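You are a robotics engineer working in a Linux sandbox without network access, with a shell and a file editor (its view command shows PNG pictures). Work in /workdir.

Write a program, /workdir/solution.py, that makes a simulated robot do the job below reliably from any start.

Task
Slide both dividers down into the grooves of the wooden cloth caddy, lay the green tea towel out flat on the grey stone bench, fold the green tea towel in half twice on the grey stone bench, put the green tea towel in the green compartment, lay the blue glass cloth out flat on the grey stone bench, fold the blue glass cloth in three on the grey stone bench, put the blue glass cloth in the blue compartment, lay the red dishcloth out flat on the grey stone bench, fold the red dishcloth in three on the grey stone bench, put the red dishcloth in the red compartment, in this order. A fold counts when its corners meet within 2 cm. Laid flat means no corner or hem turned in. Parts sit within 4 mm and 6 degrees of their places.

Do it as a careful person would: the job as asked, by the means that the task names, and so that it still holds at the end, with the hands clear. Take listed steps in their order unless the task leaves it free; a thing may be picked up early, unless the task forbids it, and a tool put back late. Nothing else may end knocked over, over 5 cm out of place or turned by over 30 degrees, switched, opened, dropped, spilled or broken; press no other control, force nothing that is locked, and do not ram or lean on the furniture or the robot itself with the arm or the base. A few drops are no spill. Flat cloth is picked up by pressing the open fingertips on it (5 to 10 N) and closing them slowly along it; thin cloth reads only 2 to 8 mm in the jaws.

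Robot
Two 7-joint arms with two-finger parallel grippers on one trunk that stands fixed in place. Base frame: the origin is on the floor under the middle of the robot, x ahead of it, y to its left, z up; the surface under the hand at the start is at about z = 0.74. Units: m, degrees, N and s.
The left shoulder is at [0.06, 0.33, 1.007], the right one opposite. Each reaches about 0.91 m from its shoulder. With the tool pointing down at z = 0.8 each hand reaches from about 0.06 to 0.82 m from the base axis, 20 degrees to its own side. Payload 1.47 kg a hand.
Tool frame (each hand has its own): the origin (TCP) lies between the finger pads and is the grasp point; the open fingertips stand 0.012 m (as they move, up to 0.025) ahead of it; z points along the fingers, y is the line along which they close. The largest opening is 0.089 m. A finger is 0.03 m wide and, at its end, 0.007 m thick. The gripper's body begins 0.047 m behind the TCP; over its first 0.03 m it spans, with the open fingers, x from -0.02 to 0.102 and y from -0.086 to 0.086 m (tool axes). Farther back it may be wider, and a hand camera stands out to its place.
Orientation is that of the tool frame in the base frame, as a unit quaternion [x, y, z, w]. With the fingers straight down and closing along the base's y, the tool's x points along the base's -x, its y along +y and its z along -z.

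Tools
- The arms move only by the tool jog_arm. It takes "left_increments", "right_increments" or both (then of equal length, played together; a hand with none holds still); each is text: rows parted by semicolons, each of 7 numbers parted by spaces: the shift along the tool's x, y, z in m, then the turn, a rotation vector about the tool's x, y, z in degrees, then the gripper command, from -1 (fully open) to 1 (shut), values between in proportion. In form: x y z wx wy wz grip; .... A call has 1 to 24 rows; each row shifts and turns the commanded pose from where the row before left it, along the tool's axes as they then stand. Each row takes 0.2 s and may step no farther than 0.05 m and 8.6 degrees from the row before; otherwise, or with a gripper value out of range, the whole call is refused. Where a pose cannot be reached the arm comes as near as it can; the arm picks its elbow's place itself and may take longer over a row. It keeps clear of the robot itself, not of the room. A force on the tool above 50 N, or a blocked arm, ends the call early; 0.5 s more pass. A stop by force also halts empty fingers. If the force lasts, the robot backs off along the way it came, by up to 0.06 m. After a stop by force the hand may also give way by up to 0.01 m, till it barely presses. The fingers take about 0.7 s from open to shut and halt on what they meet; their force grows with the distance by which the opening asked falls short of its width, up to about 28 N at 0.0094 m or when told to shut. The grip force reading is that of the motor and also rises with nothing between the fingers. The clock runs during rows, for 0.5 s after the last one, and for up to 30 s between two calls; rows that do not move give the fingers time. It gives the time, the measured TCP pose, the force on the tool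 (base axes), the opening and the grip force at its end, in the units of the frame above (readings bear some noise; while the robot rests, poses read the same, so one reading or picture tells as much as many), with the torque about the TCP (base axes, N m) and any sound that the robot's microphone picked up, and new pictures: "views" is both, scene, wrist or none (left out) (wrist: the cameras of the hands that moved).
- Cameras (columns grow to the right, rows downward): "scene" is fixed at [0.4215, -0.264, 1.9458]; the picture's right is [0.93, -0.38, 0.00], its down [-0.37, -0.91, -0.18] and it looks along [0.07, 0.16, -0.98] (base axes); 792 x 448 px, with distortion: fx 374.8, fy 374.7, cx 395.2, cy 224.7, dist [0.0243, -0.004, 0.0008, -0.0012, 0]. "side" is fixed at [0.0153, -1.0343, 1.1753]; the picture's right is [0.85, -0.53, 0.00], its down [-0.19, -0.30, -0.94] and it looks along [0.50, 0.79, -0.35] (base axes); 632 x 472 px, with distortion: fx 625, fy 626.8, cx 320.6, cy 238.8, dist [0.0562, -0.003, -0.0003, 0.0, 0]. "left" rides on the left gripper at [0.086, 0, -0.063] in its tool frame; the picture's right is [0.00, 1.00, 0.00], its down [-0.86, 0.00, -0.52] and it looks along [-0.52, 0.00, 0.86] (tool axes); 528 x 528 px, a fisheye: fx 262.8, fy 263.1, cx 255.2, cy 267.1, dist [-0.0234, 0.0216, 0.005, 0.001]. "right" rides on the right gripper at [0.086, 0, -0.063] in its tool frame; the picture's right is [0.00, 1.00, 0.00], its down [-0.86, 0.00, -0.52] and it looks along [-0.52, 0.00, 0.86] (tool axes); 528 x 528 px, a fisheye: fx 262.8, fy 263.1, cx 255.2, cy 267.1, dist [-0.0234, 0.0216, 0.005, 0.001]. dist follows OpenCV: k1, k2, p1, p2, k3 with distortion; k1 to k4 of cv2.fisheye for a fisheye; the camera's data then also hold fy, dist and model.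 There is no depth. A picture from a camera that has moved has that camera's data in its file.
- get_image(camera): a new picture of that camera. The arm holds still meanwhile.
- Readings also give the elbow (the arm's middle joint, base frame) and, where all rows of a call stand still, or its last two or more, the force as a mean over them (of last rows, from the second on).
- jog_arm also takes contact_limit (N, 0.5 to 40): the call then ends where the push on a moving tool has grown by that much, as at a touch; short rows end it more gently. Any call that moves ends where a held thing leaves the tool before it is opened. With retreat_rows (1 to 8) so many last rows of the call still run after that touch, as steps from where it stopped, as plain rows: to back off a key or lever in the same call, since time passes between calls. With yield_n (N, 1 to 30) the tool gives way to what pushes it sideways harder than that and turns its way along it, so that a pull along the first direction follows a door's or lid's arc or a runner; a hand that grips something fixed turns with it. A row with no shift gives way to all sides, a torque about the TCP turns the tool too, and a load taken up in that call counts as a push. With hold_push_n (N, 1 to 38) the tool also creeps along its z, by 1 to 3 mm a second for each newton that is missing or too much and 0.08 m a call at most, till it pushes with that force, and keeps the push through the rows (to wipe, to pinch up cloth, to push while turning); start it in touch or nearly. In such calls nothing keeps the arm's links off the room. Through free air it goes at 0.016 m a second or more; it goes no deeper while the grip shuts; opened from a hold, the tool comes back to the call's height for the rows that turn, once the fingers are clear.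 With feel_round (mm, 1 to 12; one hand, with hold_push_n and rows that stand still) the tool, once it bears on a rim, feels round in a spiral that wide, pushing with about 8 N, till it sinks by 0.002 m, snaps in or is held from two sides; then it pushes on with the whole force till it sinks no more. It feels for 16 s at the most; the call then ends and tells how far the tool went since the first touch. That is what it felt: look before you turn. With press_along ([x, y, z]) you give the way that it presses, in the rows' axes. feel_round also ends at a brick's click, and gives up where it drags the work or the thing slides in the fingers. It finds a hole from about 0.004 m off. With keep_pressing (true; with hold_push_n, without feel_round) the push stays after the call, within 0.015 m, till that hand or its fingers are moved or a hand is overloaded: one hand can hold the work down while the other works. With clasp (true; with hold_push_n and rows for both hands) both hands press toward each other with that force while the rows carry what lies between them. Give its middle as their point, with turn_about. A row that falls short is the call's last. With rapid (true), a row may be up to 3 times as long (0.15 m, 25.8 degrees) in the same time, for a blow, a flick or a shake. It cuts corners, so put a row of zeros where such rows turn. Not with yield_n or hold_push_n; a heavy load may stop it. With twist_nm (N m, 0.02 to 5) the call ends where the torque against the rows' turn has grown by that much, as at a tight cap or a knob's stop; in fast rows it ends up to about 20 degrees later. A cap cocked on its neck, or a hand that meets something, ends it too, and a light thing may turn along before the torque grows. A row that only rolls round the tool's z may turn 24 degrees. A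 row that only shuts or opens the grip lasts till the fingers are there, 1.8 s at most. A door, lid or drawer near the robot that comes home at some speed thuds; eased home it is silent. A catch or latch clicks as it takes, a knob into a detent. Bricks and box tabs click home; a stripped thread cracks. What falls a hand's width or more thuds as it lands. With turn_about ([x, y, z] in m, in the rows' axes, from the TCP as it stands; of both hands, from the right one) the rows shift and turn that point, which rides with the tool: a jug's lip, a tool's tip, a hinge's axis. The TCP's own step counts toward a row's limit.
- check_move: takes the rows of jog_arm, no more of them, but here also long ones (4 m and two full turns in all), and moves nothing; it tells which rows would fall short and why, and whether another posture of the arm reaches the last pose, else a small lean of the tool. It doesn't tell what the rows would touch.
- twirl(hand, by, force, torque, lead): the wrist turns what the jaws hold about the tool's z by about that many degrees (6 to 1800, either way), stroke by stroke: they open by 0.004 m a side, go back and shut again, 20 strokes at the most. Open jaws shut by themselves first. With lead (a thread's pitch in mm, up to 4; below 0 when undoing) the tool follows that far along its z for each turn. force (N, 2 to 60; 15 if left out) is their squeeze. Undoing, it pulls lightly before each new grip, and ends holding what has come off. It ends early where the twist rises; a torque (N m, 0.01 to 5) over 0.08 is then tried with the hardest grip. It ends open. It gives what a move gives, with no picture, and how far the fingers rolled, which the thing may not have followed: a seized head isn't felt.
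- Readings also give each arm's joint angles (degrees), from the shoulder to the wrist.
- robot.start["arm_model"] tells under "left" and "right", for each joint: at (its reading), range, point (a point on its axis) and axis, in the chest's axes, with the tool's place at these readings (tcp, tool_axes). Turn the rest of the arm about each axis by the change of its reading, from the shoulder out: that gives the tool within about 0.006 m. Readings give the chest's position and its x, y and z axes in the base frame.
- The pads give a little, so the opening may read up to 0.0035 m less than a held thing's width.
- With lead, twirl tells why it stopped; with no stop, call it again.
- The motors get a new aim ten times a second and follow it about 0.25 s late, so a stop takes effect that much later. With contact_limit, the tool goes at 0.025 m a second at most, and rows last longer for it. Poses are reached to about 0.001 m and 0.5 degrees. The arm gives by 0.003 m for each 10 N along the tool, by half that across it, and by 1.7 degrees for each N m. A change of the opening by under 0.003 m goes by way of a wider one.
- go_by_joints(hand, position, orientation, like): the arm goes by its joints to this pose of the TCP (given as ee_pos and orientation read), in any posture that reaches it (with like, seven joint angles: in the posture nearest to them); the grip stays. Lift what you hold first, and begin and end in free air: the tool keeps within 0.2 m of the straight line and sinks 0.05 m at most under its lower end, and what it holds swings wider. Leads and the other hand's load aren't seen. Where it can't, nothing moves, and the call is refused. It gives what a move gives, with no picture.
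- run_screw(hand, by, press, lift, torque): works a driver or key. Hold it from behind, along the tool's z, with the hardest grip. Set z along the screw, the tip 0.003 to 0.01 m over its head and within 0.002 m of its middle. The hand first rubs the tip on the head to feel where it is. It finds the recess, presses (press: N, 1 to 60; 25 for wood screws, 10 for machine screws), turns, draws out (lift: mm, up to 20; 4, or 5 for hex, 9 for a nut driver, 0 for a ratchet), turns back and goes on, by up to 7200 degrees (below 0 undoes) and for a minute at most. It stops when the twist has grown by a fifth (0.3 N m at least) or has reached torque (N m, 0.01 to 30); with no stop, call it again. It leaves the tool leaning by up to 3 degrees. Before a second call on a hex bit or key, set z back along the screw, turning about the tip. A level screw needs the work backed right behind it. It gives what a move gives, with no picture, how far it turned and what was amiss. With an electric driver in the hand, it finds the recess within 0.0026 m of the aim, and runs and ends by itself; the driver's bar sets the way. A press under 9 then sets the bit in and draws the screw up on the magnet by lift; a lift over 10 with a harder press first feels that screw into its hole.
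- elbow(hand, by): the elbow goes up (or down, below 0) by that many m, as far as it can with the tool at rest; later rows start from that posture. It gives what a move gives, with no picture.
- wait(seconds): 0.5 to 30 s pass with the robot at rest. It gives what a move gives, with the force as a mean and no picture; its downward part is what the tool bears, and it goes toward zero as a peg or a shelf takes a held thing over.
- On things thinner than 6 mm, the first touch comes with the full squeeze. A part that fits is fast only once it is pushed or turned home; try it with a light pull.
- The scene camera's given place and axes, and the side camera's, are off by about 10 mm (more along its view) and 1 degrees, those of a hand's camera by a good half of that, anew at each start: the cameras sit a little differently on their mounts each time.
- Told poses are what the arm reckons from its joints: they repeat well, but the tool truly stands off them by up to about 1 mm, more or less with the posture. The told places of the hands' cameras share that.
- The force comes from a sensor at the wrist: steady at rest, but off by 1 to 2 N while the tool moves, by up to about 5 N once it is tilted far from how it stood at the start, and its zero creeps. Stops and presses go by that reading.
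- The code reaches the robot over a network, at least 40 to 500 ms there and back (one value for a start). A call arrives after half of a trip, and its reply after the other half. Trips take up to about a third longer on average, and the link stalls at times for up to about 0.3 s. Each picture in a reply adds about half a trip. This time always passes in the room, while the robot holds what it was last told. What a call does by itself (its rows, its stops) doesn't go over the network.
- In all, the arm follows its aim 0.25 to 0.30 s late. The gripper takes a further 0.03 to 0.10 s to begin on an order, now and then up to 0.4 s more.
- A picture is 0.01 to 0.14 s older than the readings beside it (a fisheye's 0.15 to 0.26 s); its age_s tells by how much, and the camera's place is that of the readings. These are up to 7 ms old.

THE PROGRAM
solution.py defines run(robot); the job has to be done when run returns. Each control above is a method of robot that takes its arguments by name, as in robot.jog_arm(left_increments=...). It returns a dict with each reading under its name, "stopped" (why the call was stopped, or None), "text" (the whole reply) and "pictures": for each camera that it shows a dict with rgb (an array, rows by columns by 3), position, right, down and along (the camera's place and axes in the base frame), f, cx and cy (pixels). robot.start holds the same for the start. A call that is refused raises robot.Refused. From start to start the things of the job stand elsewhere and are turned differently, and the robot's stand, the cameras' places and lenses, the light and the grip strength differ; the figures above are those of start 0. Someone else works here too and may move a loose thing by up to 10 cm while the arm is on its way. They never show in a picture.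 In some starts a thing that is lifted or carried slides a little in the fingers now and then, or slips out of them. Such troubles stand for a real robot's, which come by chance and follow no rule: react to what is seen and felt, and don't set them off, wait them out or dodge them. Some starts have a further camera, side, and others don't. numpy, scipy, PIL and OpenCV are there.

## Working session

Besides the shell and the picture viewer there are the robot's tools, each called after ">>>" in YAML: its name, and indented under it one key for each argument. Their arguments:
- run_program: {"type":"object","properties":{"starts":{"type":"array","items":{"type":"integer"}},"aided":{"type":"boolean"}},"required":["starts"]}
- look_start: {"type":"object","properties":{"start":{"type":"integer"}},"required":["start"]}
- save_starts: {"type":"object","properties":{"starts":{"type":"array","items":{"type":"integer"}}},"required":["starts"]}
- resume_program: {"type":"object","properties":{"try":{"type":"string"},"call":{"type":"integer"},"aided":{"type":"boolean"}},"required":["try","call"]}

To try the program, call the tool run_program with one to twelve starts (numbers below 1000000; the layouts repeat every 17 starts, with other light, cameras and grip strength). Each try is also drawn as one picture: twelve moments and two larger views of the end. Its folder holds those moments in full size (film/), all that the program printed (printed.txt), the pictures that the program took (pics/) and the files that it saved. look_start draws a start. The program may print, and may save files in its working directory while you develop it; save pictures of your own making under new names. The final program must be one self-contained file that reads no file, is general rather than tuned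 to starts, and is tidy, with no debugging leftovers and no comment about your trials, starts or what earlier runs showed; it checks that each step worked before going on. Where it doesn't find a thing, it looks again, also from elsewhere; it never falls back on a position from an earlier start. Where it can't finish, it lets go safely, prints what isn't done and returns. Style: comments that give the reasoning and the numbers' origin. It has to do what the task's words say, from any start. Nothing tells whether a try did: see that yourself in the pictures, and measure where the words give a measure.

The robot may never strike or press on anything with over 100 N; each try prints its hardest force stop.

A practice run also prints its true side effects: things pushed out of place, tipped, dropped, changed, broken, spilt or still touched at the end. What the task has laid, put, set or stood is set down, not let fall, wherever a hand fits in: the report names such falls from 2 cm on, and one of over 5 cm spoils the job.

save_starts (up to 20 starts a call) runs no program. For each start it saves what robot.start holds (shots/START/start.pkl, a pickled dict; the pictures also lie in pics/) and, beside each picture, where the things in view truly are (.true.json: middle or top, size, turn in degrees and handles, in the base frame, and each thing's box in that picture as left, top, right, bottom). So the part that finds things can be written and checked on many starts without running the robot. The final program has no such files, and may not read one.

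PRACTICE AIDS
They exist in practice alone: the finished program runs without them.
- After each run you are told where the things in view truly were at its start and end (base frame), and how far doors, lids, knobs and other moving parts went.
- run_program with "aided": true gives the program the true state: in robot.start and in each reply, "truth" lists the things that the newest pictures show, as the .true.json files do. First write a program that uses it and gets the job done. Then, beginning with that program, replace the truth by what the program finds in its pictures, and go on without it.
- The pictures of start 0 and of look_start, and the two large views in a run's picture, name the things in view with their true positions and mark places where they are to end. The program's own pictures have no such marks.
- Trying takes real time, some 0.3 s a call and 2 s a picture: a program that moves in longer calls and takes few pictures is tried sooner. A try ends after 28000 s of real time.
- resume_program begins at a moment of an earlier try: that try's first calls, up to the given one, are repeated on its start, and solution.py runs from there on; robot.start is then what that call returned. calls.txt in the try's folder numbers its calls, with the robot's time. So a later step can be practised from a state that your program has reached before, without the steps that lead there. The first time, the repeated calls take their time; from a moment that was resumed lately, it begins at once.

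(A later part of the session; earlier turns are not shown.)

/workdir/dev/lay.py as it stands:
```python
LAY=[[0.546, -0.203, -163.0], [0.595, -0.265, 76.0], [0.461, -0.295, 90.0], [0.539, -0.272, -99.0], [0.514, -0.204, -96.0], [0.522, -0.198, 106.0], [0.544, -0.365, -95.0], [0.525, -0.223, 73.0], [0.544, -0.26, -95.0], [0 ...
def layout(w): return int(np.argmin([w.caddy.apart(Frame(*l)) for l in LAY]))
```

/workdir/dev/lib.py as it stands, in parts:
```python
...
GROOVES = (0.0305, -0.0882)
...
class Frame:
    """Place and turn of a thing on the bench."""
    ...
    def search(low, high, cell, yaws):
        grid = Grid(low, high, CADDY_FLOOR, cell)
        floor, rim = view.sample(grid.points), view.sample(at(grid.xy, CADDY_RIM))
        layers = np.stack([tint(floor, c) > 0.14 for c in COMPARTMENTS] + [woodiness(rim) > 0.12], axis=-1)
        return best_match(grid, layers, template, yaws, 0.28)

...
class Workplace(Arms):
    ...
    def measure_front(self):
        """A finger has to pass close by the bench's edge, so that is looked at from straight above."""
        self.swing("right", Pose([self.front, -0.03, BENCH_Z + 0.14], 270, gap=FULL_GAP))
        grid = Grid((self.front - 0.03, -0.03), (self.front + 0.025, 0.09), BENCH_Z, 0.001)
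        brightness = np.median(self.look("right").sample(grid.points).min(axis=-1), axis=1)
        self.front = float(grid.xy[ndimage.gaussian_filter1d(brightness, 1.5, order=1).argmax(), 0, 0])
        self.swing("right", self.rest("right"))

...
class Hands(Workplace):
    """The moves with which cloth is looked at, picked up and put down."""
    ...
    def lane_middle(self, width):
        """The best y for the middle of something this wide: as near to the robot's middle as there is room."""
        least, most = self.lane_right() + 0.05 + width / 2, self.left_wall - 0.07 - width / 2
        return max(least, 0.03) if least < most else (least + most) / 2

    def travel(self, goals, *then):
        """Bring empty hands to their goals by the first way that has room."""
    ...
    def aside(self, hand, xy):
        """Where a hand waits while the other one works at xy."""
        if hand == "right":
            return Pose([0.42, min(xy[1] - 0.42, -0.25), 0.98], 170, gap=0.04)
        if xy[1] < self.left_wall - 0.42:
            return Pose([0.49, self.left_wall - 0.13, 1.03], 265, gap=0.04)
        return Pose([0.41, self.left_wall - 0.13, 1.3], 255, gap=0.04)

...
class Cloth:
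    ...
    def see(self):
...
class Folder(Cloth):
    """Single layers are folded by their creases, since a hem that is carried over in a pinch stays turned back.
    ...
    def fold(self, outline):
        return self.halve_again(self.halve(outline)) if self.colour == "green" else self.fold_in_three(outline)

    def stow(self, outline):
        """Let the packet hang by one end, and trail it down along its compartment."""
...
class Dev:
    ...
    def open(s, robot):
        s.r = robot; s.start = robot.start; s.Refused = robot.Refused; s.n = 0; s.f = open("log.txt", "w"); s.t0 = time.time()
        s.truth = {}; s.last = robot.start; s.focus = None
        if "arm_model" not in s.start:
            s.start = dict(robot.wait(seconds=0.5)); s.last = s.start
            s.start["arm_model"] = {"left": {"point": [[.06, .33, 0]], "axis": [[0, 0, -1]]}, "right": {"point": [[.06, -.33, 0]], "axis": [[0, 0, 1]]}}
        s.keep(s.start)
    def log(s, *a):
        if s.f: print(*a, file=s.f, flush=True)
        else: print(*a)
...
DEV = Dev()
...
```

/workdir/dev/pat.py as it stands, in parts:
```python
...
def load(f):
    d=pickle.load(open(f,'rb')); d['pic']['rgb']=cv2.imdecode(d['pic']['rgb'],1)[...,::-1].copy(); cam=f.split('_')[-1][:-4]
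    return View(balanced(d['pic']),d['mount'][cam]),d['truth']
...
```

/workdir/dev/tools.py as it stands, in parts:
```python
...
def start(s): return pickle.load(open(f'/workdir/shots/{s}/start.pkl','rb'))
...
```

```bash
cd /workdir/dev; cat devlog.py; sed -n 115,140p xlib.py; cat mk.py; cat build.py
```

```text
# ======== development logger (never in the final build)
import time, pickle, traceback
np.set_printoptions(precision=4, suppress=True, linewidth=200)
def mm(a): return np.round(np.array(a)*1000).astype(int).tolist()
class Dev:
    work = None
    def __init__(s): s.f = None
    def open(s, robot):
        s.r = robot; s.start = robot.start; s.Refused = robot.Refused; s.n = 0; s.f = open("log.txt", "w"); s.t0 = time.time()
        s.truth = {}; s.last = robot.start; s.focus = None
        if "arm_model" not in s.start:
            s.start = dict(robot.wait(seconds=0.5)); s.last = s.start
            s.start["arm_model"] = {"left": {"point": [[.06, .33, 0]], "axis": [[0, 0, -1]]}, "right": {"point": [[.06, -.33, 0]], "axis": [[0, 0, 1]]}}
        s.keep(s.start)
    def log(s, *a):
        if s.f: print(*a, file=s.f, flush=True)
        else: print(*a)
    def img(s, name, rgb):
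        if s.f: cv2.imwrite(f"d{s.n:04d}_{name}.jpg", np.ascontiguousarray(np.clip(rgb, 0, 255).astype(np.uint8)[..., ::-1]))
    def keep(s, out):
        seen = {}
        for t in out.get("truth") or []: seen.setdefault(t["name"], []).append(t)
        s.truth.update(seen); s.seen = seen
        for cam, p in (out.get("pictures") or {}).items():
            s.pics[cam] = p
            q = dict(p); q["rgb"] = cv2.imencode(".jpg", p["rgb"][..., ::-1], [cv2.IMWRITE_JPEG_QUALITY, 97, cv2.IMWRITE_JPEG_SAMPLING_FACTOR, cv2.IMWRITE_JPEG_SAMPLING_FACTOR_444])[1]
            pickle.dump({"pic": q, "read": {k: v for k, v in s.last.items() if k not in ("pictures", "text", "truth")}, "truth": seen, "mount": s.work and s.work.mount}, open(f"p{s.n:04d}_{cam}.pkl", "wb"))
    def cloth(s, colour):
        return [t for k, v in s.truth.items() for t in v if k.startswith(colour) and "own_corners" in t][0]
    pics = {}; picks = {}; rng = np.random.default_rng(); limit = 1e9
    def pick(s, name, options):
        s.picks[name] = v = options[s.rng.integers(len(options))]; return v
    def corners(s, c): return np.array(s.cloth(c.colour)["own_corners"]) if s.truth else np.zeros((4, 3))
    def draw(s, o, name="", marks=(), text=""):
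        im = np.ascontiguousarray(np.clip(o.rgb * 1.25, 0, 255).astype(np.uint8)); P = lambda p: tuple(int(np.clip(v, -999, 999)) for v in ((np.array(p)[:2] - o.grid.low) / o.grid.cell)[::-1])
        if s.arrow: cv2.arrowedLine(im, P(s.arrow[0]), P(s.arrow[1]), (255, 160, 0), 1); s.arrow = None
        for c in marks: cv2.circle(im, P(c), 2, (255, 255, 0), -1)
        for c in s.corners(o): cv2.circle(im, P(c), 3, (0, 255, 255), 1)
        cv2.putText(im, text, (2, im.shape[0] - 4), 0, 0.6, (0, 0, 0), 2); s.img(o.colour[0] + name, im)
    arrow = None
    def state(s, c, o, p):
        T = s.cloth(c.colour) if s.truth else {"lies_open": None}
        s.log("STATE", s.n, c.colour, f"t{time.time()-s.t0:.0f} fill {p.fill:.2f} true", T["lies_open"], *(("short", mm(p.short), "blunt", mm(p.blunt), "FLAT" * bool(p.flat)) if p.opened else ()))
        s.draw(o, "", p.corners, f"{p.fill:.2f}" + (f" s{p.short.max()*1000:.0f} b{p.blunt.max()*1000:.0f}" if p.opened else ""))
        if time.time() - s.t0 > s.limit + 500 * p.flat: raise TimeoutError
    def miss(s, c, name):
        C = s.corners(c); d = lambda a, b: round(1000 * norm(C[a] - C[b]))
        if c.colour == "green": return [d(0, 1), d(3, 2), d(0, 3), d(1, 2), d(0, 2), d(1, 3)]
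        if d(0, 1) + d(2, 3) > d(0, 3) + d(1, 2): C = C[[0, 3, 2, 1]]
        a = unit((C[2] + C[3] - C[0] - C[1])[:2]); b = across(a) * np.sign(across(a) @ (C[1] - C[0])[:2] + 1e-9)
        return mm([(C[1] - C[0])[:2] @ b, (C[2] - C[3])[:2] @ b, (C[1] - C[0])[:2] @ a, (C[2] - C[3])[:2] @ a])
    def result(s, c, name, o=None, quad=None, extra=()):
        q = quad or Quad(o); C = s.corners(c)
        s.log("RESULT", s.n, name, s.miss(c, name), "z", mm(C[:, 2] - .741), "len", mm(q.lengths), *extra, s.picks or "", "C", mm(C[:, :2] - q.corners.mean(axis=0))); s.picks = {}
        if o: s.draw(o, "_" + name, q.corners)
    def hanging(s, c, d):
        if not s.truth: return
        w = c.work; s.get_image(camera="scene"); C = s.corners(c) - (w.pose("right").tip + w.pose("left").tip) / 2
        s.log("HANG", mm(np.column_stack([C[:, :2] @ d, C[:, :2] @ across(d), C[:, 2]])), [w.pose(h).lean.round().tolist() for h in HANDS])
    snaps = True
    def snap(s, hand, name):
        if s.snaps: s.img(name, s.work.picture(hand)["rgb"] * 1.25)
    def track(s, c):
        if not s.truth or not s.snaps: return
        s.get_image(camera="scene"); p = c.work.pose("right"); s.log("TRACK", mm(p.tip - [0, 0, .74]), p.lean.round(), round(p.yaw), mm(s.corners(c) - [0, 0, .74]))
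    def pinched(s, w, hands, layers, attempt):
        s.log("LAYERS", layers, "try", attempt, mm(max(w.gathered[h] for h in hands)), s.picks.get("hump"), {h[0]: (round(w.gap(h) * 1000, 1), round(norm(w.pose(h).lean))) for h in hands})
    def stowed(s, c, white):
        w = c.work; v0 = COMPARTMENTS[c.colour][0]; v = View(balanced(s.pics["right"]), w.mount["right"])
        s.log("WHITE", len(white), len(white) and mm(np.percentile(white - [0, v0], [1, 99], axis=0)))
        g = Grid([-0.17, v0 - 0.1], [0.17, v0 + 0.1], 0.75, 0.001); im = np.ascontiguousarray(np.clip(1.25 * v.sample(at(w.caddy.to_base(g.xy), 0.752)), 0, 255).astype(np.uint8)); C = s.corners(c)
        for p in w.caddy.to_own(C): cv2.circle(im, tuple(int(np.clip(x, -999, 999)) for x in ((p - g.low) / g.cell)[::-1]), 3, (0, 255, 255), 1)
        s.img(c.colour[0] + "_stowed", im.transpose(1, 0, 2)); s.log("RESULT", s.n, "stowed", s.miss(c, ""), "z", mm(C[:, 2] - .746), s.picks, "C", mm(w.caddy.to_own(C) - [0, v0]), s.truth and s.cloth(c.colour)["top_z"]); s.picks = {}
    def __getattr__(s, name):
        f = getattr(s.r, name)
        def call(**kw):
            t = time.time(); out = f(**kw); s.n += 1
            if "left_ee_pos" in out: s.last = out
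            s.keep(out); L = s.last
            k = {a: (b.count(";") + 1 if a.endswith("increments") else b) for a, b in kw.items()}
            s.log(f"#{s.n} {name} {k} real {time.time()-t:.0f}/{time.time()-s.t0:.0f} sim {L['time_s']}" + (f" STOP {out['stopped']}" if out.get("stopped") else ""))
            for h in HANDS:
                if name != "check_move" and (h + "_increments" in kw or kw.get("hand") == h):
                    s.log("     ", h[0], L[h+"_ee_pos"], "F", L[h+"_contact_force"], "T", L[h+"_wrist_torque"], "gap", L[h+"_finger_gap"], L[h+"_finger_force"], "elb", np.round(L[h+"_elbow"], 2), np.round(L[h+"_joint angles"]).astype(int))
            for line in out["text"].split("\n"):
                if not line.startswith(("left_", "right_", "time_s", "chest", "taken", "stopped", "stops so")) and "joints allow" not in line: s.log("      !", line)
            if out.get("pictures") and s.focus:
                for k, v in s.seen.items():
                    if k.startswith(s.focus) and "own_corners" in v[0]: s.log("      TRUE", v[0]["own_corners"], "open", v[0]["lies_open"], "top", v[0]["top_z"], {a: b for a, b in v[0].items() if a not in ("name", "own_corners", "lies_open", "top_z", "corners")})
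            return out
        return call
DEV = Dev()
def run(robot):
    DEV.open(robot)
    try: main(DEV)
    except TimeoutError: pass
    except Exception:
        DEV.log(traceback.format_exc()); print(traceback.format_exc()[-200:])
    w.travel({"left":w.aside("left",centre)}); w.pinch({"right":pose},-out); hang=length-inset-(0.03 if along else gap/2); tip=w.pose("right").tip[:2]
    w.carry(*({"right":aloft(tip-out*hang*0.7*(1-np.cos(a)),0.003+(hang+0.02)*np.sin(a),pose.yaw)} for a in np.linspace(0,np.pi/2,6)[1:]),speed=0.12)
    goal=centre if goal is None else goal; yaw=pose.yaw; d=out; s=goal-d*0.122; e=goal+d*(length/2-inset-0.015*(not along))
    w.carry({"right":aloft(w.pose("right").tip,hang+0.08,pose.yaw)},{"right":aloft(s,hang+0.08,yaw)},speed=0.12); w.picture("scene"); C=truth(c)-w.pose("right").tip
    DEV.log("CARRIED",mm(hang),mm(np.column_stack([C[:,:2]@d,C[:,:2]@across(d),C[:,2]])))
    w.carry({"right":aloft(s,hang+0.015,yaw)},*({"right":aloft(s+(e-s)*np.sin(a)**1.3,0.009+(hang-0.009)*max(np.cos(a),0)**1.3,yaw)} for a in np.linspace(0,np.pi/2,9)[1:]),speed=0.1); w.smooth_off(["right"],-d); c.place=goal
def quick(robot,caddy,bench,mounts):
    w=DEV.work=Hands(robot); w.caddy=Frame(*caddy); w.front,w.back,w.left_wall=bench; w.mount.update({k:np.array(v) for k,v in mounts.items()}); return w
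def trial(c,xy,ridge,gap,newtons,rows,still,hold=True,hand="right"):
    w=c.work; p=w.pinch_poses(hand,Hold(xy,ridge,gap,0))[0][1]
    w.travel({hand:p.shifted(UP*0.06)},{hand:p.shifted(UP*0.025)},{hand:p.shifted(UP*0.01)}); w.press({hand:[gap]*6},newtons); z0=w.pose(hand).tip[2]; F0=w.force(hand)[2]
    w.press({hand:[*np.linspace(gap,0.0035,rows),0.0035,0]},newtons if hold else None,still); g=w.gap(hand); f=w.read[hand+"_finger_force"]; F1=w.force(hand)[2]; z1=w.pose(hand).tip[2]
    if f<15: w.press({hand:[g+0.002,0]},3)
    DEV.log("PINCH",dict(ridge=round(ridge),gap=gap,N=newtons,rows=rows,drift=norm(still),hold=hold),"gap",g,w.gap(hand),"F",F0,F1,"z",round(z0*1000-740,1),round(z1*1000-740,1))
    DEV.img("pinch",w.picture(hand)["rgb"][200:430,110:410]*1.25); w.gathered[hand]=gap-0.016; w.smooth_off([hand],still)
def crease_plan(c,a,b,gap=0.045,inset=0.018,target=(90,)):
    w=c.work; plans=[]
    for R,L in ((a,b),(b,a)):
        al=unit(L-R); beta=90+wrap(bearing(al)-90)
        if abs(beta-90)>120: continue
        turn=min(target,key=lambda t:abs(t-beta))-beta
        plan=c.pair_plan({"right":Hold(R+inset*al,bearing(al),gap,0),"left":Hold(L-inset*al,bearing(al),gap,0)},lambda h,p:max(abs(p.yaw+turn-w.middle_yaw(h,p.p))-140,0)/6)
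        if plan: plans.append((plan[0],plan[1],turn))
    return min(plans,key=lambda p:p[0])[1:]
def half_fold(c,a,b,half,target,middle,toward,gap=0.045,N=8,least=0):
    w=c.work; poses,turn=crease_plan(c,a,b,gap,0.024,target=target); deep_pinch(c,poses,{"left":least,"right":least},N); now={h:w.pose(h) for h in HANDS}; held=np.array([now[h].tip[:2] for h in HANDS]); line=held[0]-held[1]
# mk.py RUN_DIR colour : prints a begin() that skips the survey
import sys,pickle,glob,re,numpy as np
d='/workdir/runs/'+sys.argv[1]; L=open(d+'/log.txt').read()
bench=[float(v) for v in re.search(r"bench (.*)",L)[1].split()]
caddy=[float(v) for v in re.findall(r"fit caddy \[(.*?)\]",L)[-1].split()[:3]]
m=pickle.load(open(sorted(glob.glob(d+'/p*.pkl'))[-1],'rb'))['mount']
print(f'''def begin(robot):
    w=quick(robot,{caddy},{bench},{ {k:v.tolist() for k,v in m.items()} }); DEV.focus="{sys.argv[2]}"; c=Cloth(w,DEV.focus); c.place=np.array([w.front+0.25,w.lane_middle(0.3)]); return w,c''')
import sys,glob,re,os
os.chdir('/workdir/dev')
src="\n\n".join(open(f).read() for f in sorted(glob.glob('src/*.py')))
if '--final' in sys.argv:
    src="\n".join(l for l in src.split("\n") if not l.rstrip().endswith('#DEV'))
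else:
    src=src.replace("def run(robot)","def main(robot)")+open('devlog.py').read()+open('lay.py').read()
    open('lib.py','w').write(src)
    if '--lib' in sys.argv: sys.exit()
    for f in sys.argv[1:]: src+="\n"+open(f).read()
compile(src,'solution.py','exec')
open('/workdir/solution.py','w').write(src)
```

```bash
cd /workdir/dev; python3 mk.py 027_start76 blue; python3 mk.py 027_start75 green; grep -n "^#15[5-9] \|^#16[0-1] \|RESULT" ../runs/027_start76/log.txt | head -20; grep -n "^#16[5-9] \|^#17[0-1] \|RESULT\|STATE" ../runs/027_start75/log.txt | cut -c1-200 | head -40; sed -n 157,161p ../runs/027_start76/calls.txt | cut -c1-120; cat lay.py
```

```text
def begin(robot):
    w=quick(robot,[0.5459, -0.2584, 265.2269],[0.2340000000000001, 0.7860000000000006, 0.5360000000000006],{'left': [0.002931290974060908, 0.001345971508678233, 0.004392626459438885, -0.02613924562584951, -0.40777916060829944, 0.6666692722484993], 'right': [-0.0006274233133990493, -0.0036448393078460676, -0.009795327231035217, -0.08678573564639565, -0.09006142131110521, -0.36681704820449773], 'scene': [0.0, 0.0, 0.0, 0.0, 0.0, 0.0]}); DEV.focus="blue"; c=Cloth(w,DEV.focus); c.place=np.array([w.front+0.25,w.lane_middle(0.3)]); return w,c
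def begin(robot):
    w=quick(robot,[0.5295, -0.2241, 72.5755],[0.2310000000000001, 0.7860000000000006, 0.5360000000000006],{'left': [0.010326134755965319, 0.001200650570135051, -0.002615231489826194, -0.37983419574520993, 0.1889216574684578, 0.009211265029800804], 'right': [0.0009851238334794422, -0.0037410751612921614, -0.008291506339543252, -0.10201569242732775, 0.07344491537340946, -0.22426476937939482], 'scene': [0.0, 0.0, 0.0, 0.0, 0.0, 0.0]}); DEV.focus="green"; c=Cloth(w,DEV.focus); c.place=np.array([w.front+0.25,w.lane_middle(0.3)]); return w,c
350:RESULT 138 before [241, 243, 5, 7] z [0, 4, 0, 0] len [238, 239, 242, 236] {'zgap': 0.045} C [[126, 117], [116, -127], [-127, -123], [-115, 123]]
381:RESULT 148 fold80x239 [93, 95, 4, 5] z [3, 4, 0, 0] len [97, 242, 98, 245] excess [21, 9] fill 1.25 {'more': 0, 'top': 0.045} C [[51, 119], [41, -127], [-54, -128], [-42, 119]]
396:#155 jog_arm {'left_increments': 4, 'hold_push_n': 5} real 8/823 sim 359.6
398:#156 jog_arm {'left_increments': 2, 'hold_push_n': 5} real 8/831 sim 361.2
400:#157 jog_arm {'left_increments': 3} real 5/837 sim 362.6
402:#158 jog_arm {'left_increments': 16, 'right_increments': 16} real 7/844 sim 366.8
405:#159 get_image {'camera': 'left'} real 2/846 sim 366.8
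407:RESULT 159 slid [94, 94, 6, 3] z [3, 4, 0, 0] len [94, 242, 99, 242] {'gap': 0.052, 'over': 0.012, 'back': 0, 'how': 'D'} C [[44, 122], [46, -125], [-48, -129], [-50, 115]]
408:#160 jog_arm {'left_increments': 9} real 4/850 sim 370.2
410:#161 jog_arm {'right_increments': 12} real 7/858 sim 373.4
459:RESULT 181 stowed [68, 51, -50, -72] z [41, 0, 0, 1] {'gap': 0.052, 'over': 0.012, 'back': 0, 'how': 'D', 'hump': 1} C [[-82, 54], [65, 49], [-6, -4], [-130, -15]] 0.787
663:RESULT 255 before [236, 235, 8, 11] z [2, 7, 8, 0] len [232, 241, 231, 238] {'zgap': 0.045} C [[-122, 124], [115, 114], [117, -121], [-123, -112]]
699:RESULT 267 fold80x239 [82, 94, 7, 6] z [0, 25, 4, 1] len [91, 244, 69, 249] excess [9, 11] fill 1.05 {'more': 0, 'top': 0.045} C [[-54, 116], [28, 116], [53, -116], [-41, -118]]
725:RESULT 278 slid [80, 93, 4, 9] z [0, 25, 4, 1] len [87, 244, 73, 244] {'gap': 0.04, 'over': 0.026, 'back': 0.03, 'how': 'D'} C [[-50, 116], [30, 115], [45, -119], [-48, -113]]
837:RESULT 327 stowed [50, 83, 18, 10] z [1, 20, 0, 0] {'gap': 0.04, 'over': 0.026, 'back': 0.03, 'how': 'D', 'hump': 1} C [[-81, -12], [-62, 38], [84, 52], [73, -31]] 0.785
43:STATE layout 7 green
271:STATE 113 green t453 fill 0.26 true 0.26
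312:STATE 129 green t555 fill 0.38 true 0.37
362:STATE 145 green t698 fill 0.98 true 0.98 short [16, 33, -5, -3] blunt [2, 3, 2, 3] 
385:STATE 153 green t750 fill 0.99 true 0.99 short [16, 5, -4, -3] blunt [1, 0, 2, 3] 
411:#165 jog_arm {'left_increments': 3, 'right_increments': 3} real 5/821 sim 370.0
415:#166 jog_arm {'left_increments': 15, 'right_increments': 15} real 7/828 sim 374.6
418:#167 jog_arm {'left_increments': 1, 'right_increments': 1} real 2/829 sim 376.2
421:#168 get_image {'camera': 'left'} real 1/831 sim 376.2
423:STATE 168 green t831 fill 0.99 true 0.99 short [6, 8, -4, -2] blunt [0, 1, 3, 5] FLAT
425:RESULT 168 before [276, 271, 395, 390, 481, 476] z [0, 0, 0, 3] len [381, 270, 380, 269]  C [[211, 115], [178, -159], [-210, -117], [-182, 153]]
426:#169 jog_arm {'left_increments': 14, 'right_increments': 14} real 4/835 sim 380.9
429:#170 jog_arm {'left_increments': 1, 'right_increments': 1} real 2/837 sim 382.0
432:#171 jog_arm {'left_increments': 4, 'right_increments': 4, 'hold_push_n': 8} real 5/842 sim 383.6
468:RESULT 182 fold192x270 [274, 275, 12, 5, 277, 273] z [0, 0, 0, 0] len [187, 273, 188, 273] excess [-2, 13] fill 1.0 {'drag': 0.04, 'lean': 0} C [[114, 125], [79, -147], [74, -149], [102, 125]]
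485:RESULT 189 before [275, 275, 12, 5, 277, 274] z [0, 0, 0, 0] len [273, 185, 274, 186] {'gap': 0.04} C [[140, -97], [-135, -102], [-137, -97], [138, -85]]
536:RESULT 206 fold135x192 [44, 45, 34, 43, 77, 20] z [0, 0, 0, 6] len [188, 211, 126, 195] excess [41, 26] fill 1.17 {'hump': 1, 'drag': 0.04, 'lean': 35} C [[65, -107], [72, -64], [110, -44], [83, -
553:STATE 212 green t1436 fill 0.29 true 0.29
614:STATE 233 green t1879 fill 0.28 true 0.29
648:STATE 247 green t2027 fill 0.41 true 0.42
157 362.6 s jog_arm
158 366.8 s jog_arm
159 367.4 s get_image
160 370.2 s jog_arm
161 373.4 s jog_arm
LAY=[[0.546, -0.203, -163.0], [0.595, -0.265, 76.0], [0.461, -0.295, 90.0], [0.539, -0.272, -99.0], [0.514, -0.204, -96.0], [0.522, -0.198, 106.0], [0.544, -0.365, -95.0], [0.525, -0.223, 73.0], [0.544, -0.26, -95.0], [0.573, -0.252, 100.0], [0.528, -0.267, -91.0], [0.618, -0.291, -90.0], [0.474, -0.321, -97.0], [0.588, -0.175, -94.0], [0.495, -0.319, -84.0], [0.64, -0.311, -82.0], [0.418, -0.272, -179.0]]
def layout(w): return int(np.argmin([w.caddy.apart(Frame(*l)) for l in LAY]))
```

```bash
cd /workdir/dev; cat src/c_caddy.py src/b_vision.py
```

```text
# ---------------------------------------------------------------- the caddy

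# The caddy's make, in its own axes: u runs along the dividers, v from the red end to the green.
CADDY_HALF = np.array([0.152, 0.210])
CADDY_WALL = 0.006
CADDY_FLOOR = BENCH_Z + 0.005
CADDY_RIM = BENCH_Z + 0.050
COMPARTMENTS = {"green": (0.1188, 0.170), "blue": (-0.0286, 0.112), "red": (-0.1477, 0.112)}  # middle, width in v
GROOVES = (0.0305, -0.0882)
LINING_HALF_LENGTH = 0.1365  # the coloured floors end short of the walls ...
LINING_INSET = 0.002  # ... and of the dividers


class Frame:
    """Place and turn of a thing on the bench."""

    def __init__(self, x, y, yaw):
        self.centre, self.yaw = np.array([x, y], float), float(yaw)
        self.u = heading(yaw)
        self.v = across(self.u)

    def to_base(self, uv):
        return self.centre + np.asarray(uv, float) @ np.array([self.u, self.v])

    def to_own(self, xy):
        return (np.asarray(xy, float)[..., :2] - self.centre) @ np.array([self.u, self.v]).T

    def apart(self, other, period=360.0):
        """How far points 0.15 m from the middle differ between the two."""
        return norm(self.centre - other.centre) + 0.15 * abs(np.radians(wrap(self.yaw - other.yaw, period)))


def woodiness(rgb):
    r, g, b = np.moveaxis(np.asarray(rgb, np.float32), -1, 0)
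    return np.minimum(g - b, 3 * (r - g) + 0.1 * r) / (r + 8)


def best_match(grid, layers, template, yaws, half):
    """Slide and turn template(uv) over the layers; gives the best frame and its score."""
    count = int(half / grid.cell)
    offsets = np.stack(np.meshgrid(*[np.arange(-count, count + 1) * grid.cell] * 2, indexing="ij"), axis=-1)
    layers = cv2.copyMakeBorder(layers.astype(np.float32), *[count] * 4, cv2.BORDER_CONSTANT)
    best = (None, -np.inf)
    for yaw in yaws:
        weights = template(Frame(0, 0, yaw).to_own(offsets)).astype(np.float32)
        score = cv2.matchTemplate(layers, weights, cv2.TM_CCORR) / weights[weights > 0].sum()
        peak = np.unravel_index(score.argmax(), score.shape)
        if score[peak] > best[1]:
            best = (Frame(*grid.xy[peak], yaw), float(score[peak]))
    return best


def spot_caddy(view, near=None):
    """The caddy to about 5 mm, by its three floors and its rim; None if it is not in the picture."""
    def template(uv):
        beyond = (np.abs(uv) - CADDY_HALF).max(axis=-1)
        floors = [(np.abs(uv[..., 0]) < LINING_HALF_LENGTH) & (np.abs(uv[..., 1] - middle) < width / 2 - LINING_INSET)
                  for middle, width in COMPARTMENTS.values()]
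        rim = 3.0 * (np.abs(beyond + 0.004) < 0.005) - 2.0 * (np.abs(beyond - 0.009) < 0.005)
        return np.stack([np.where(f, 1.0, -0.5 * (beyond < 0.02)) for f in floors] + [rim], axis=-1)

    def search(low, high, cell, yaws):
        grid = Grid(low, high, CADDY_FLOOR, cell)
        floor, rim = view.sample(grid.points), view.sample(at(grid.xy, CADDY_RIM))
        layers = np.stack([tint(floor, c) > 0.14 for c in COMPARTMENTS] + [woodiness(rim) > 0.12], axis=-1)
        return best_match(grid, layers, template, yaws, 0.28)

    if near is None:
        frame, _ = search((0.1, -0.9), (1.0, 0.9), 0.01, np.arange(0, 360, 5))
    else:
        frame, _ = search(near.centre - 0.42, near.centre + 0.42, 0.01, near.yaw + np.arange(-40, 41, 5))
    frame, score = search(frame.centre - 0.3, frame.centre + 0.3, 0.004, frame.yaw + np.arange(-5, 6, 1))
    DEV.log("spot caddy", frame.centre, frame.yaw, round(score, 2))  #DEV
    return frame if score > 0.22 else None


def lining_edges(view, caddy, reach, colours, walls):
    """Where the edges of the coloured floors show, looked for within reach of where caddy puts them.
    walls: v of the dividers that stand in it. Gives the model's points and normals, and the pixels."""
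    steps = np.linspace(-reach, reach, 41)
    eye, found = caddy.to_own(view.position), []
    for colour in colours:
        middle, width = COMPARTMENTS[colour]
        half = np.array([LINING_HALF_LENGTH, width / 2 - LINING_INSET])
        sides = [(np.array([0, middle]) + n * half + across(n) * t, n)
                 for n in np.array([[1.0, 0], [-1, 0], [0, 1], [0, -1]])
                 for t in np.arange(0.015 - abs(across(n) @ half), abs(across(n) @ half) - 0.014, 0.006)]
        uv, normal = (np.array(a) for a in zip(*sides))
        # The line of sight has to leave by the open top without crossing a wall or a divider.
        at_rim = uv + (eye - uv) * (CADDY_RIM - CADDY_FLOOR) / (view.position[2] - CADDY_FLOOR)
        keep = (np.abs(at_rim) < CADDY_HALF - CADDY_WALL - 0.003).all(axis=1)
        for v in walls:
            keep &= (at_rim[:, 1] - v) * np.sign(uv[:, 1] - v) > 0.007
        keep &= view.sees(at(caddy.to_base(uv), CADDY_FLOOR))
        if not keep.any():
            continue
        uv, normal = uv[keep], normal[keep]
        profile = view.sample(at(caddy.to_base(uv[:, None] + steps[:, None] * normal[:, None]), CADDY_FLOOR))
        inner, outer = profile[:, :6].mean(axis=1), profile[:, -6:].mean(axis=1)
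        keep = (tint(inner, colour) > 0.14) & (tint(outer, colour) < 0.1)
        if keep.sum() < 5:
            continue
        # The share of floor colour in each sample, blind to how brightly the wood is lit.
        wood = unit(np.median(outer[keep], axis=0))
        own = inner - np.outer(inner @ wood, wood)
        share = np.einsum("nsc,nc->ns", profile, own) / ((own ** 2).sum(axis=1)[:, None] + 1e-6)
        offset = (np.clip(2 * share - 0.5, 0, 1).mean(axis=1) - 0.5) * (2 * reach * 41 / 40)
        pixels = view.pixels(at(caddy.to_base(uv + offset[:, None] * normal), CADDY_FLOOR))
        found.append(np.hstack([uv, normal, pixels])[keep])
    found = np.vstack(found) if found else np.zeros((0, 6))
    return found[:, :2], found[:, 2:4], found[:, 4:]


def fit_caddy(pictures, caddy, mount, free, colours=tuple(COMPARTMENTS), walls=()):
    """Fit the floors' edges in pictures of one camera. free names what may change: "caddy", "mount".
    Gives both, or None where the edges do not fit."""
    # The mounts are off by some 5 to 10 mm and 0.5 to 1 degree; a tight prior holds a part fixed.
    spread = np.r_[np.array([0.05, 0.05, 10]) * (1 if "caddy" in free else 1e-5),
                   np.repeat([0.006, 0.6], 3) * (1 if "mount" in free else 1e-4)]
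    first = np.r_[caddy.centre, caddy.yaw, mount]

    def misses(z):
        x, out = first + z * spread, []
        for picture, (uv, normal, seen) in zip(pictures, edges):
            view, frame = View(picture, x[3:]), Frame(*x[:3])
            a, b = (view.pixels(at(frame.to_base(p), CADDY_FLOOR)) for p in (uv, uv + 0.002 * normal[:, ::-1]))
            along = (b - a) / (np.linalg.norm(b - a, axis=1, keepdims=True) + 1e-9)
            out.append((seen - a)[:, 0] * along[:, 1] - (seen - a)[:, 1] * along[:, 0])
        return np.concatenate(out + [0.2 * z])

    z = np.zeros(9)
    for reach in (0.016, 0.009, 0.006, 0.006):
        x = first + z * spread
        edges = [lining_edges(View(p, x[3:]), Frame(*x[:3]), reach, colours, walls) for p in pictures]
        normals = np.abs(np.vstack([e[1] for e in edges]))
        if normals.sum(axis=0).min() < 6:
            return None
        z = least_squares(misses, z, loss="soft_l1", f_scale=0.3, max_nfev=25).x
    x = first + z * spread
    DEV.log("fit caddy", x, "n", normals.sum(axis=0), "median miss", np.median(np.abs(misses(z))).round(3))  #DEV
    return (Frame(*x[:3]), x[3:]) if np.median(np.abs(misses(z))) < 0.6 else None


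# ---------------------------------------------------------------- the dividers and the bench

DIVIDER_HALF_LENGTH = 0.1445
DIVIDER_HEIGHT = 0.045
DIVIDER_TOP = BENCH_Z + 0.049  # as it stands in its tray
TRAY_HALF = np.array([0.165, 0.05])
BENCH_DEPTH = 0.564


def spot_tray(view, caddy, near=None):
    """The pink tray, on the right hand's half of the bench, to about 1 cm; None if it is not in the picture."""
    def template(uv):
        beyond = (np.abs(uv) - TRAY_HALF).max(axis=-1)
        return np.where(beyond < 0, 1.0, -1.0 * (beyond < 0.03))

    low, high = ((0.1, -1.0), (1.0, 0.0)) if near is None else (near.centre - 0.35, near.centre + 0.35)
    grid = Grid(low, high, BENCH_Z + 0.01, 0.006)
    r, g, b = np.moveaxis(view.sample(grid.points), -1, 0)
    # Pink has more red and more blue than green; stone, wood and the red cloth lack the one or the other.
    pink = (r > 1.2 * g) & (r < 1.95 * g) & (b > 0.92 * g) & (r > 1.08 * b) & (r > 35)
    pink &= (np.abs(caddy.to_own(grid.xy)) > CADDY_HALF).any(axis=-1)
    frame, score = best_match(grid, pink, template, np.arange(0, 180, 3), 0.21)
    DEV.log("spot tray", frame.centre, frame.yaw, round(score, 2))  #DEV
    return frame if score > 0.3 else None


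def fit_divider(view, guess, top):
    """The bright top edge of an upright divider, within 12 mm of guess and seen from above, or None."""
    frame = guess
    for reach in (0.012, 0.004):
        u, v = np.arange(-0.18, 0.1801, 0.0005), np.arange(-0.02, 0.0201, 0.00025)
        uv = np.stack(np.meshgrid(u, v, indexing="ij"), axis=-1)
        white = view.sample(at(frame.to_base(uv), top)).min(axis=-1)
        smooth = ndimage.gaussian_filter(white, (6, 4))
        # A 5 mm edge stands out against what lies 6 mm (24 samples) to either side.
        ridge = smooth - np.maximum(np.roll(smooth, 24, axis=1), np.roll(smooth, -24, axis=1))
        rows = np.flatnonzero(np.abs(u) < 0.125)[::10]
        peaks = np.where(np.abs(v) < reach, ridge[rows], -np.inf).argmax(axis=1)
        if np.median(ridge[rows, peaks] / (smooth[rows, peaks] + 5)) < 0.15:
            return None
        middles = []
        for row, peak in zip(rows, peaks):
            band = slice(peak - 20, peak + 21)
            above = np.clip((smooth[row, band] - smooth[row, peak]) / max(ridge[row, peak], 1) + 0.6, 0, 0.3)
            middles.append(v[band] @ above / above.sum())
        slope, offset = least_squares(lambda x: x[0] * u[rows] + x[1] - middles, [0, np.median(middles)],
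                                      loss="soft_l1", f_scale=2e-4).x
        line = ndimage.map_coordinates(white, [np.arange(len(u)), (slope * u + offset - v[0]) / 0.00025],
                                       order=1, mode="nearest")
        # Whatever is darker than the white edge counts alike, so that only its own ends stand out.
        level = np.median(line[rows])
        rise = ndimage.gaussian_filter1d(np.maximum(line / level, 0.72), 3, order=1)
        shifts = np.arange(-0.03, 0.03, 0.0002)
        ends = np.interp(shifts - DIVIDER_HALF_LENGTH, u, rise) - np.interp(shifts + DIVIDER_HALF_LENGTH, u, rise)
        shift = shifts[ends.argmax()]
        frame = Frame(*frame.to_base([shift, offset + slope * shift]), frame.yaw + np.degrees(np.arctan(slope)))
    DEV.log("fit divider", frame.centre, round(frame.yaw, 2), "ends", u[:140][rise[:140].argmax()], u[-140:][rise[-140:].argmin()])  #DEV
    return frame


def bench_limits(across_view, end_view):
    """x of the bench's front edge and of the wall behind it, from a view across the bench, and y of
    the wall at its left end, from a view toward that."""
    grid = Grid((0.12, -0.1), (1.05, 0.8), BENCH_Z, 0.003)
    x, y = grid.xy[:, 0, 0], grid.xy[0, :, 1]

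    def profile(view, where, axis):
        """The typical colour along one axis of the bench; the median passes over what lies on it."""
        hidden = np.repeat(~(view.sees(grid.points) & where)[..., None], 3, axis=-1)
        line = np.ma.median(np.ma.masked_array(view.sample(grid.points) + 3, hidden), axis=axis)
        known = np.flatnonzero((~hidden[..., 0]).sum(axis=axis) > 15)
        return np.array([np.interp(np.arange(len(line)), known, line.data[known, c]) for c in range(3)])

    def wall_foot(r, g, b):
        """A wall's foot is a dark crease, beyond which the hue turns from greenish to bluish."""
        return 2 * ndimage.gaussian_filter1d(np.log(g), 3, order=2) + ndimage.gaussian_filter1d(np.log(b / g), 3, order=1)

    along_x = profile(across_view, (y < 0.3)[None, :], 1)
    front = x[np.where((x > 0.18) & (x < 0.45), ndimage.gaussian_filter1d(along_x[1], 1.5, order=1), -np.inf).argmax()]
    back = x[np.where(np.abs(x - front - BENCH_DEPTH) < 0.03, wall_foot(*along_x), -np.inf).argmax()]
    along_y = profile(end_view, ((x > front + 0.02) & (x < back - 0.02))[:, None], 0)
    left = y[np.where(y > 0.42, wall_foot(*along_y), -np.inf).argmax()]
    return float(front + 0.006), float(back - 0.012), float(left - 0.012)  # less the width of the blur
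# ---------------------------------------------------------------- pictures

class View:
    """A picture with its camera. mount (shift in m, turn in degrees, in the camera's own axes)
    corrects the told place of the camera."""

    def __init__(self, picture, mount=np.zeros(6)):
        self.picture, self.rgb = picture, picture["rgb"]
        told = np.array([picture[k] for k in ("right", "down", "along")], float).T
        told = Rotation.from_matrix(told).as_matrix()
        self.position = np.asarray(picture["position"], float) + told @ mount[:3]
        self.axes = told @ turned(mount[3:])
        self.fisheye = picture.get("model") == "fisheye"

    def pixels(self, points):
        """Columns and rows of points in the base frame; far off the picture for what is not in view."""
        pic = self.picture
        q = (np.asarray(points, float) - self.position) @ self.axes
        k = np.r_[pic.get("dist", []), np.zeros(5)]
        off_axis = np.hypot(q[..., 0], q[..., 1]) + 1e-12
        angle = np.arctan2(off_axis, q[..., 2])
        if self.fisheye:
            a2 = angle ** 2
            scale = angle * (1 + a2 * (k[0] + a2 * (k[1] + a2 * (k[2] + a2 * k[3])))) / off_axis
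            x, y = q[..., 0] * scale, q[..., 1] * scale
        else:
            depth = np.maximum(q[..., 2], 1e-3)
            u, v = q[..., 0] / depth, q[..., 1] / depth
            r2 = u * u + v * v
            scale = 1 + r2 * (k[0] + r2 * (k[1] + r2 * k[4]))
            x = u * scale + 2 * k[2] * u * v + k[3] * (r2 + 2 * u * u)
            y = v * scale + 2 * k[3] * u * v + k[2] * (r2 + 2 * v * v)
        out = np.stack([pic["f"] * x + pic["cx"], pic.get("fy", pic["f"]) * y + pic["cy"]], axis=-1)
        out[angle > 1.05] = -1000  # the fisheye's picture circle ends about 61 degrees off its axis
        return out

    def sample(self, points, layer=None):
        """The picture (or a layer of its size) at a two-dimensional array of points."""
        layer = self.rgb if layer is None else layer
        return cv2.remap(layer.astype(np.float32), self.pixels(points).astype(np.float32), None, cv2.INTER_LINEAR)

    def sees(self, points):
        """Which points are in the picture and, for a hand's camera, above the fingers in it."""
        px = self.pixels(points)
        rows, columns = self.rgb.shape[:2]
        last_row = self.picture["cy"] + 0.10 * self.picture["f"] if self.fisheye else rows - 2
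        return (px[..., 0] > 1) & (px[..., 0] < columns - 2) & (px[..., 1] > 1) & (px[..., 1] < last_row)


class Grid:
    """A patch of a level plane, for seeing pictures from straight above. Rows go along x."""

    def __init__(self, low, high, z, cell):
        self.low, self.cell = np.array(low, float), cell
        x, y = (np.arange(low[i], high[i], cell) for i in (0, 1))
        self.xy = np.stack(np.meshgrid(x, y, indexing="ij"), axis=-1)
        self.points = at(self.xy, z)

    def value(self, layer, xy):
        index = (np.asarray(xy) - self.low) / self.cell
        flat = index.reshape(-1, 2).T
        return ndimage.map_coordinates(layer.astype(np.float32), flat, order=1).reshape(index.shape[:-1])

    def disc(self, radius):
        size = 2 * int(round(radius / self.cell)) + 1
        return cv2.getStructuringElement(cv2.MORPH_ELLIPSE, (size, size))


def balanced(picture):
    """The picture with its colour cast and exposure taken out: the stone becomes a grey of 120."""
    view = View(picture)
    grid = Grid((0.34, -0.95), (0.78, 0.48), BENCH_Z, 0.008)
    distance = np.linalg.norm(grid.points - view.position, axis=-1)
    rgb = view.sample(grid.points)[view.sees(grid.points) & (distance < 2.5 * (view.position[2] - BENCH_Z))]
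    pale = rgb[(rgb.min(axis=1) > 0.72 * rgb.max(axis=1)) & (rgb.min(axis=1) > 25)]
    if len(pale) < 30:
        return picture
    return {**picture, "rgb": (picture["rgb"] * (120 / np.median(pale, axis=0))).astype(np.float32)}


def tint(rgb, colour):
    """How strongly a pixel shows the colour, whatever the brightness: about 0 for stone, walls and
    white, 0.3 to 0.6 for the dyed cloths and the caddy's floors."""
    r, g, b = np.moveaxis(np.asarray(rgb, np.float32), -1, 0)
    if colour == "green":
        return (g - np.maximum(r, b)) / (g + 8)
    if colour == "blue":
        return (b - np.maximum(r, g)) / (b + 8)
    # Wood is reddish too, but its green stands well above its blue.
    return (r - g - 1.5 * np.abs(g - b)) / (r + 8)
```

```bash
cd /workdir/dev; cat > mk.py <<'EOF'
# mk.py RUN_DIR colour call : prints an entry for the resume table
import sys,pickle,glob,re,numpy as np
d='/workdir/runs/'+sys.argv[1]; L=open(d+'/log.txt').read(); n=int(sys.argv[3]); L=L[:L.index(f"#{n} ")+200]
bench=[round(float(v),4) for v in re.search(r"bench (.*)",L)[1].split()]
caddy=[float(v) for v in re.findall(r"fit caddy \[(.*?)\]",L)[-1].split()[:3]]
m=pickle.load(open(sorted(glob.glob(d+'/p*.pkl'))[-1],'rb'))['mount']
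t=float(open(d+'/calls.txt').read().split("\n")[n-1].split()[1])
print(f'''CASES[{t}]=("{sys.argv[2]}",{caddy},{bench},{ {k:np.round(v,5).tolist() for k,v in m.items()} })''')
EOF
cat > rlib.py <<'EOF'
CASES={}
def begin(robot):
    t=min(CASES,key=lambda t:abs(t-robot.start["time_s"])); colour,caddy,bench,mounts=CASES[t]
    w=DEV.work=Hands(robot); w.caddy=Frame(*caddy); w.front,w.back,w.left_wall=bench; w.mount.update({k:np.array(v) for k,v in mounts.items()}); w.seated=list(GROOVES)
    DEV.log("bench",*bench); DEV.log("fit caddy",np.array(caddy))
    DEV.focus=colour; c=Folder(w,colour,-0.6); c.place=np.array([w.front+0.25,w.lane_middle(0.3)]); return w,c
EOF
python3 mk.py 027_start76 blue 159 >> rlib.py; python3 mk.py 027_start75 green 168 >> rlib.py
cat > x10.py <<'EOF'
def main(robot):
    w,c=begin(robot); w.travel({"left":w.aside("left",[0,-0.1])}); w.measure_front(); DEV.log("bench",w.front,w.back,w.left_wall)
    o=c.see()
    if c.colour=="green": o=c.fold(o)
    c.stow(o)
EOF
python3 build.py rlib.py x10.py
```

```text
(no output)
```

>>> resume_program:
  try: "027_start76"
  call: 159
  aided: true

```text
start 76: the program ran to its end; ended at 458 s after 47 calls; force stops 0; side effects: linen blue is still touched; picture: runs/028_start76/film.png
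truly, at the start (base frame, m): wooden cloth caddy middle [0.544, -0.26, 0.765], turned -95.0 degrees; caddy divider middle [0.535, -0.541, 0.766], turned 0.0 degrees; caddy divider middle [0.535, -0.585, 0.766], turned 0.0 degrees; green tea towel middle [0.726, 0.265, 0.762], its own corners [[0.664, 0.303, 0.741], [0.693, 0.19, 0.741], [0.723, 0.202, 0.774], [0.781, 0.394, 0.741]], 23% lying open; grey stone bench top [0.512, -0.4, 0.74], turned -90.0 degrees; green compartment top [0.663, -0.269, 0.745], turned -95.0 degrees; blue glass cloth middle [0.248, 0.3, 0.718], its own corners [[0.358, 0.332, 0.741], [0.313, 0.187, 0.741], [0.177, 0.248, 0.609], [0.205, 0.31, 0.693]], 44% lying open; blue compartment top [0.516, -0.258, 0.745], turned -95.0 degrees; red dishcloth middle [0.5, 0.317, 0.758], its own corners [[0.555, 0.347, 0.741], [0.544, 0.228, 0.764], [0.45, 0.257, 0.741], [0.449, 0.41, 0.742]], 33% lying open; red compartment top [0.397, -0.248, 0.745], turned -95.0 degrees; pink tray middle [0.535, -0.563, 0.749], turned -90.0 degrees
truly, at the end (base frame, m): wooden cloth caddy middle [0.544, -0.258, 0.765], turned -95.0 degrees; caddy divider middle [0.575, -0.26, 0.767], turned 85.0 degrees; caddy divider middle [0.457, -0.25, 0.767], turned 85.0 degrees; green tea towel middle [0.386, -0.813, 0.757], its own corners [[0.398, -0.78, 0.741], [0.346, -0.793, 0.741], [0.297, -0.787, 0.77], [0.423, -0.873, 0.741]], 18% lying open; grey stone bench top [0.512, -0.4, 0.74], turned -90.0 degrees; green compartment top [0.662, -0.267, 0.745], turned -95.0 degrees; blue glass cloth middle [0.49, -0.248, 0.877], its own corners [[0.519, -0.27, 1.011], [0.478, -0.29, 0.769], [0.524, -0.243, 0.746], [0.541, -0.254, 0.9]], 9% lying open; blue compartment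 top [0.515, -0.255, 0.745], turned -95.0 degrees; red dishcloth middle [0.386, -1.035, 0.756], its own corners [[0.35, -0.968, 0.741], [0.346, -1.023, 0.748], [0.329, -0.975, 0.741], [0.451, -1.01, 0.741]], 24% lying open; red compartment top [0.397, -0.246, 0.745], turned -95.0 degrees; pink tray middle [0.535, -0.562, 0.749], turned -90.0 degrees
```

```bash
cd /workdir/dev; ls ../runs | tail -2; cat st.sh
```

```text
027_start84
028_start76
#!/bin/bash
# st.sh RUN START [pattern]
grep -E "${3:-STATE|ONE|TWO|SPAN|STROKE|RESULT|TROUBLE|Error}" /workdir/runs/$1_start$2/log.txt | sed -E 's/np.float64//g; s/array//g; s/  +/ /g' | uniq | cut -c1-${4:-150}
```

```bash
cd /workdir/dev; ./st.sh 028 76 "bench|SCOOP|TRACK|RESULT|WHITE|TROUBLE|NO |Error|STOP|!" 260; ls ../runs/028_start76/*.jpg
```

```text
bench 0.234 0.786 0.536
bench 0.22700000000000004 0.786 0.536
RESULT 17 slid [92, 94, 5, 4] z [3, 4, 0, 0] len [245, 95, 240, 93] C [[-122, 47], [125, 44], [127, -50], [-118, -45]]
SCOOP 13.2 15.7 [4.7 1.4 0.5]
TRACK [399, 20, 294] [ 0. -0.] 270 [[399, 68, 326], [427, 59, 84], [389, -17, 71], [386, -15, 315]]
TRACK [528, -129, 293] [-0. 0.] 175 [[574, -138, 326], [541, -159, 81], [498, -89, 69], [501, -112, 311]]
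WHITE 136 [[-74, -52], [29, -4]]
RESULT 47 stowed [20, 26, -31, -60] z [265, 23, 0, 152] {} C [[14, 3], [37, -36], [-14, 6], [-18, 22]] 1.013
../runs/028_start76/d0017_b_slid.jpg
../runs/028_start76/d0024_scoop0.jpg
../runs/028_start76/d0026_scoop1.jpg
../runs/028_start76/d0028_scoop2.jpg
../runs/028_start76/d0031_scoop3.jpg
../runs/028_start76/d0040_laid.jpg
../runs/028_start76/d0047_b_stowed.jpg
```

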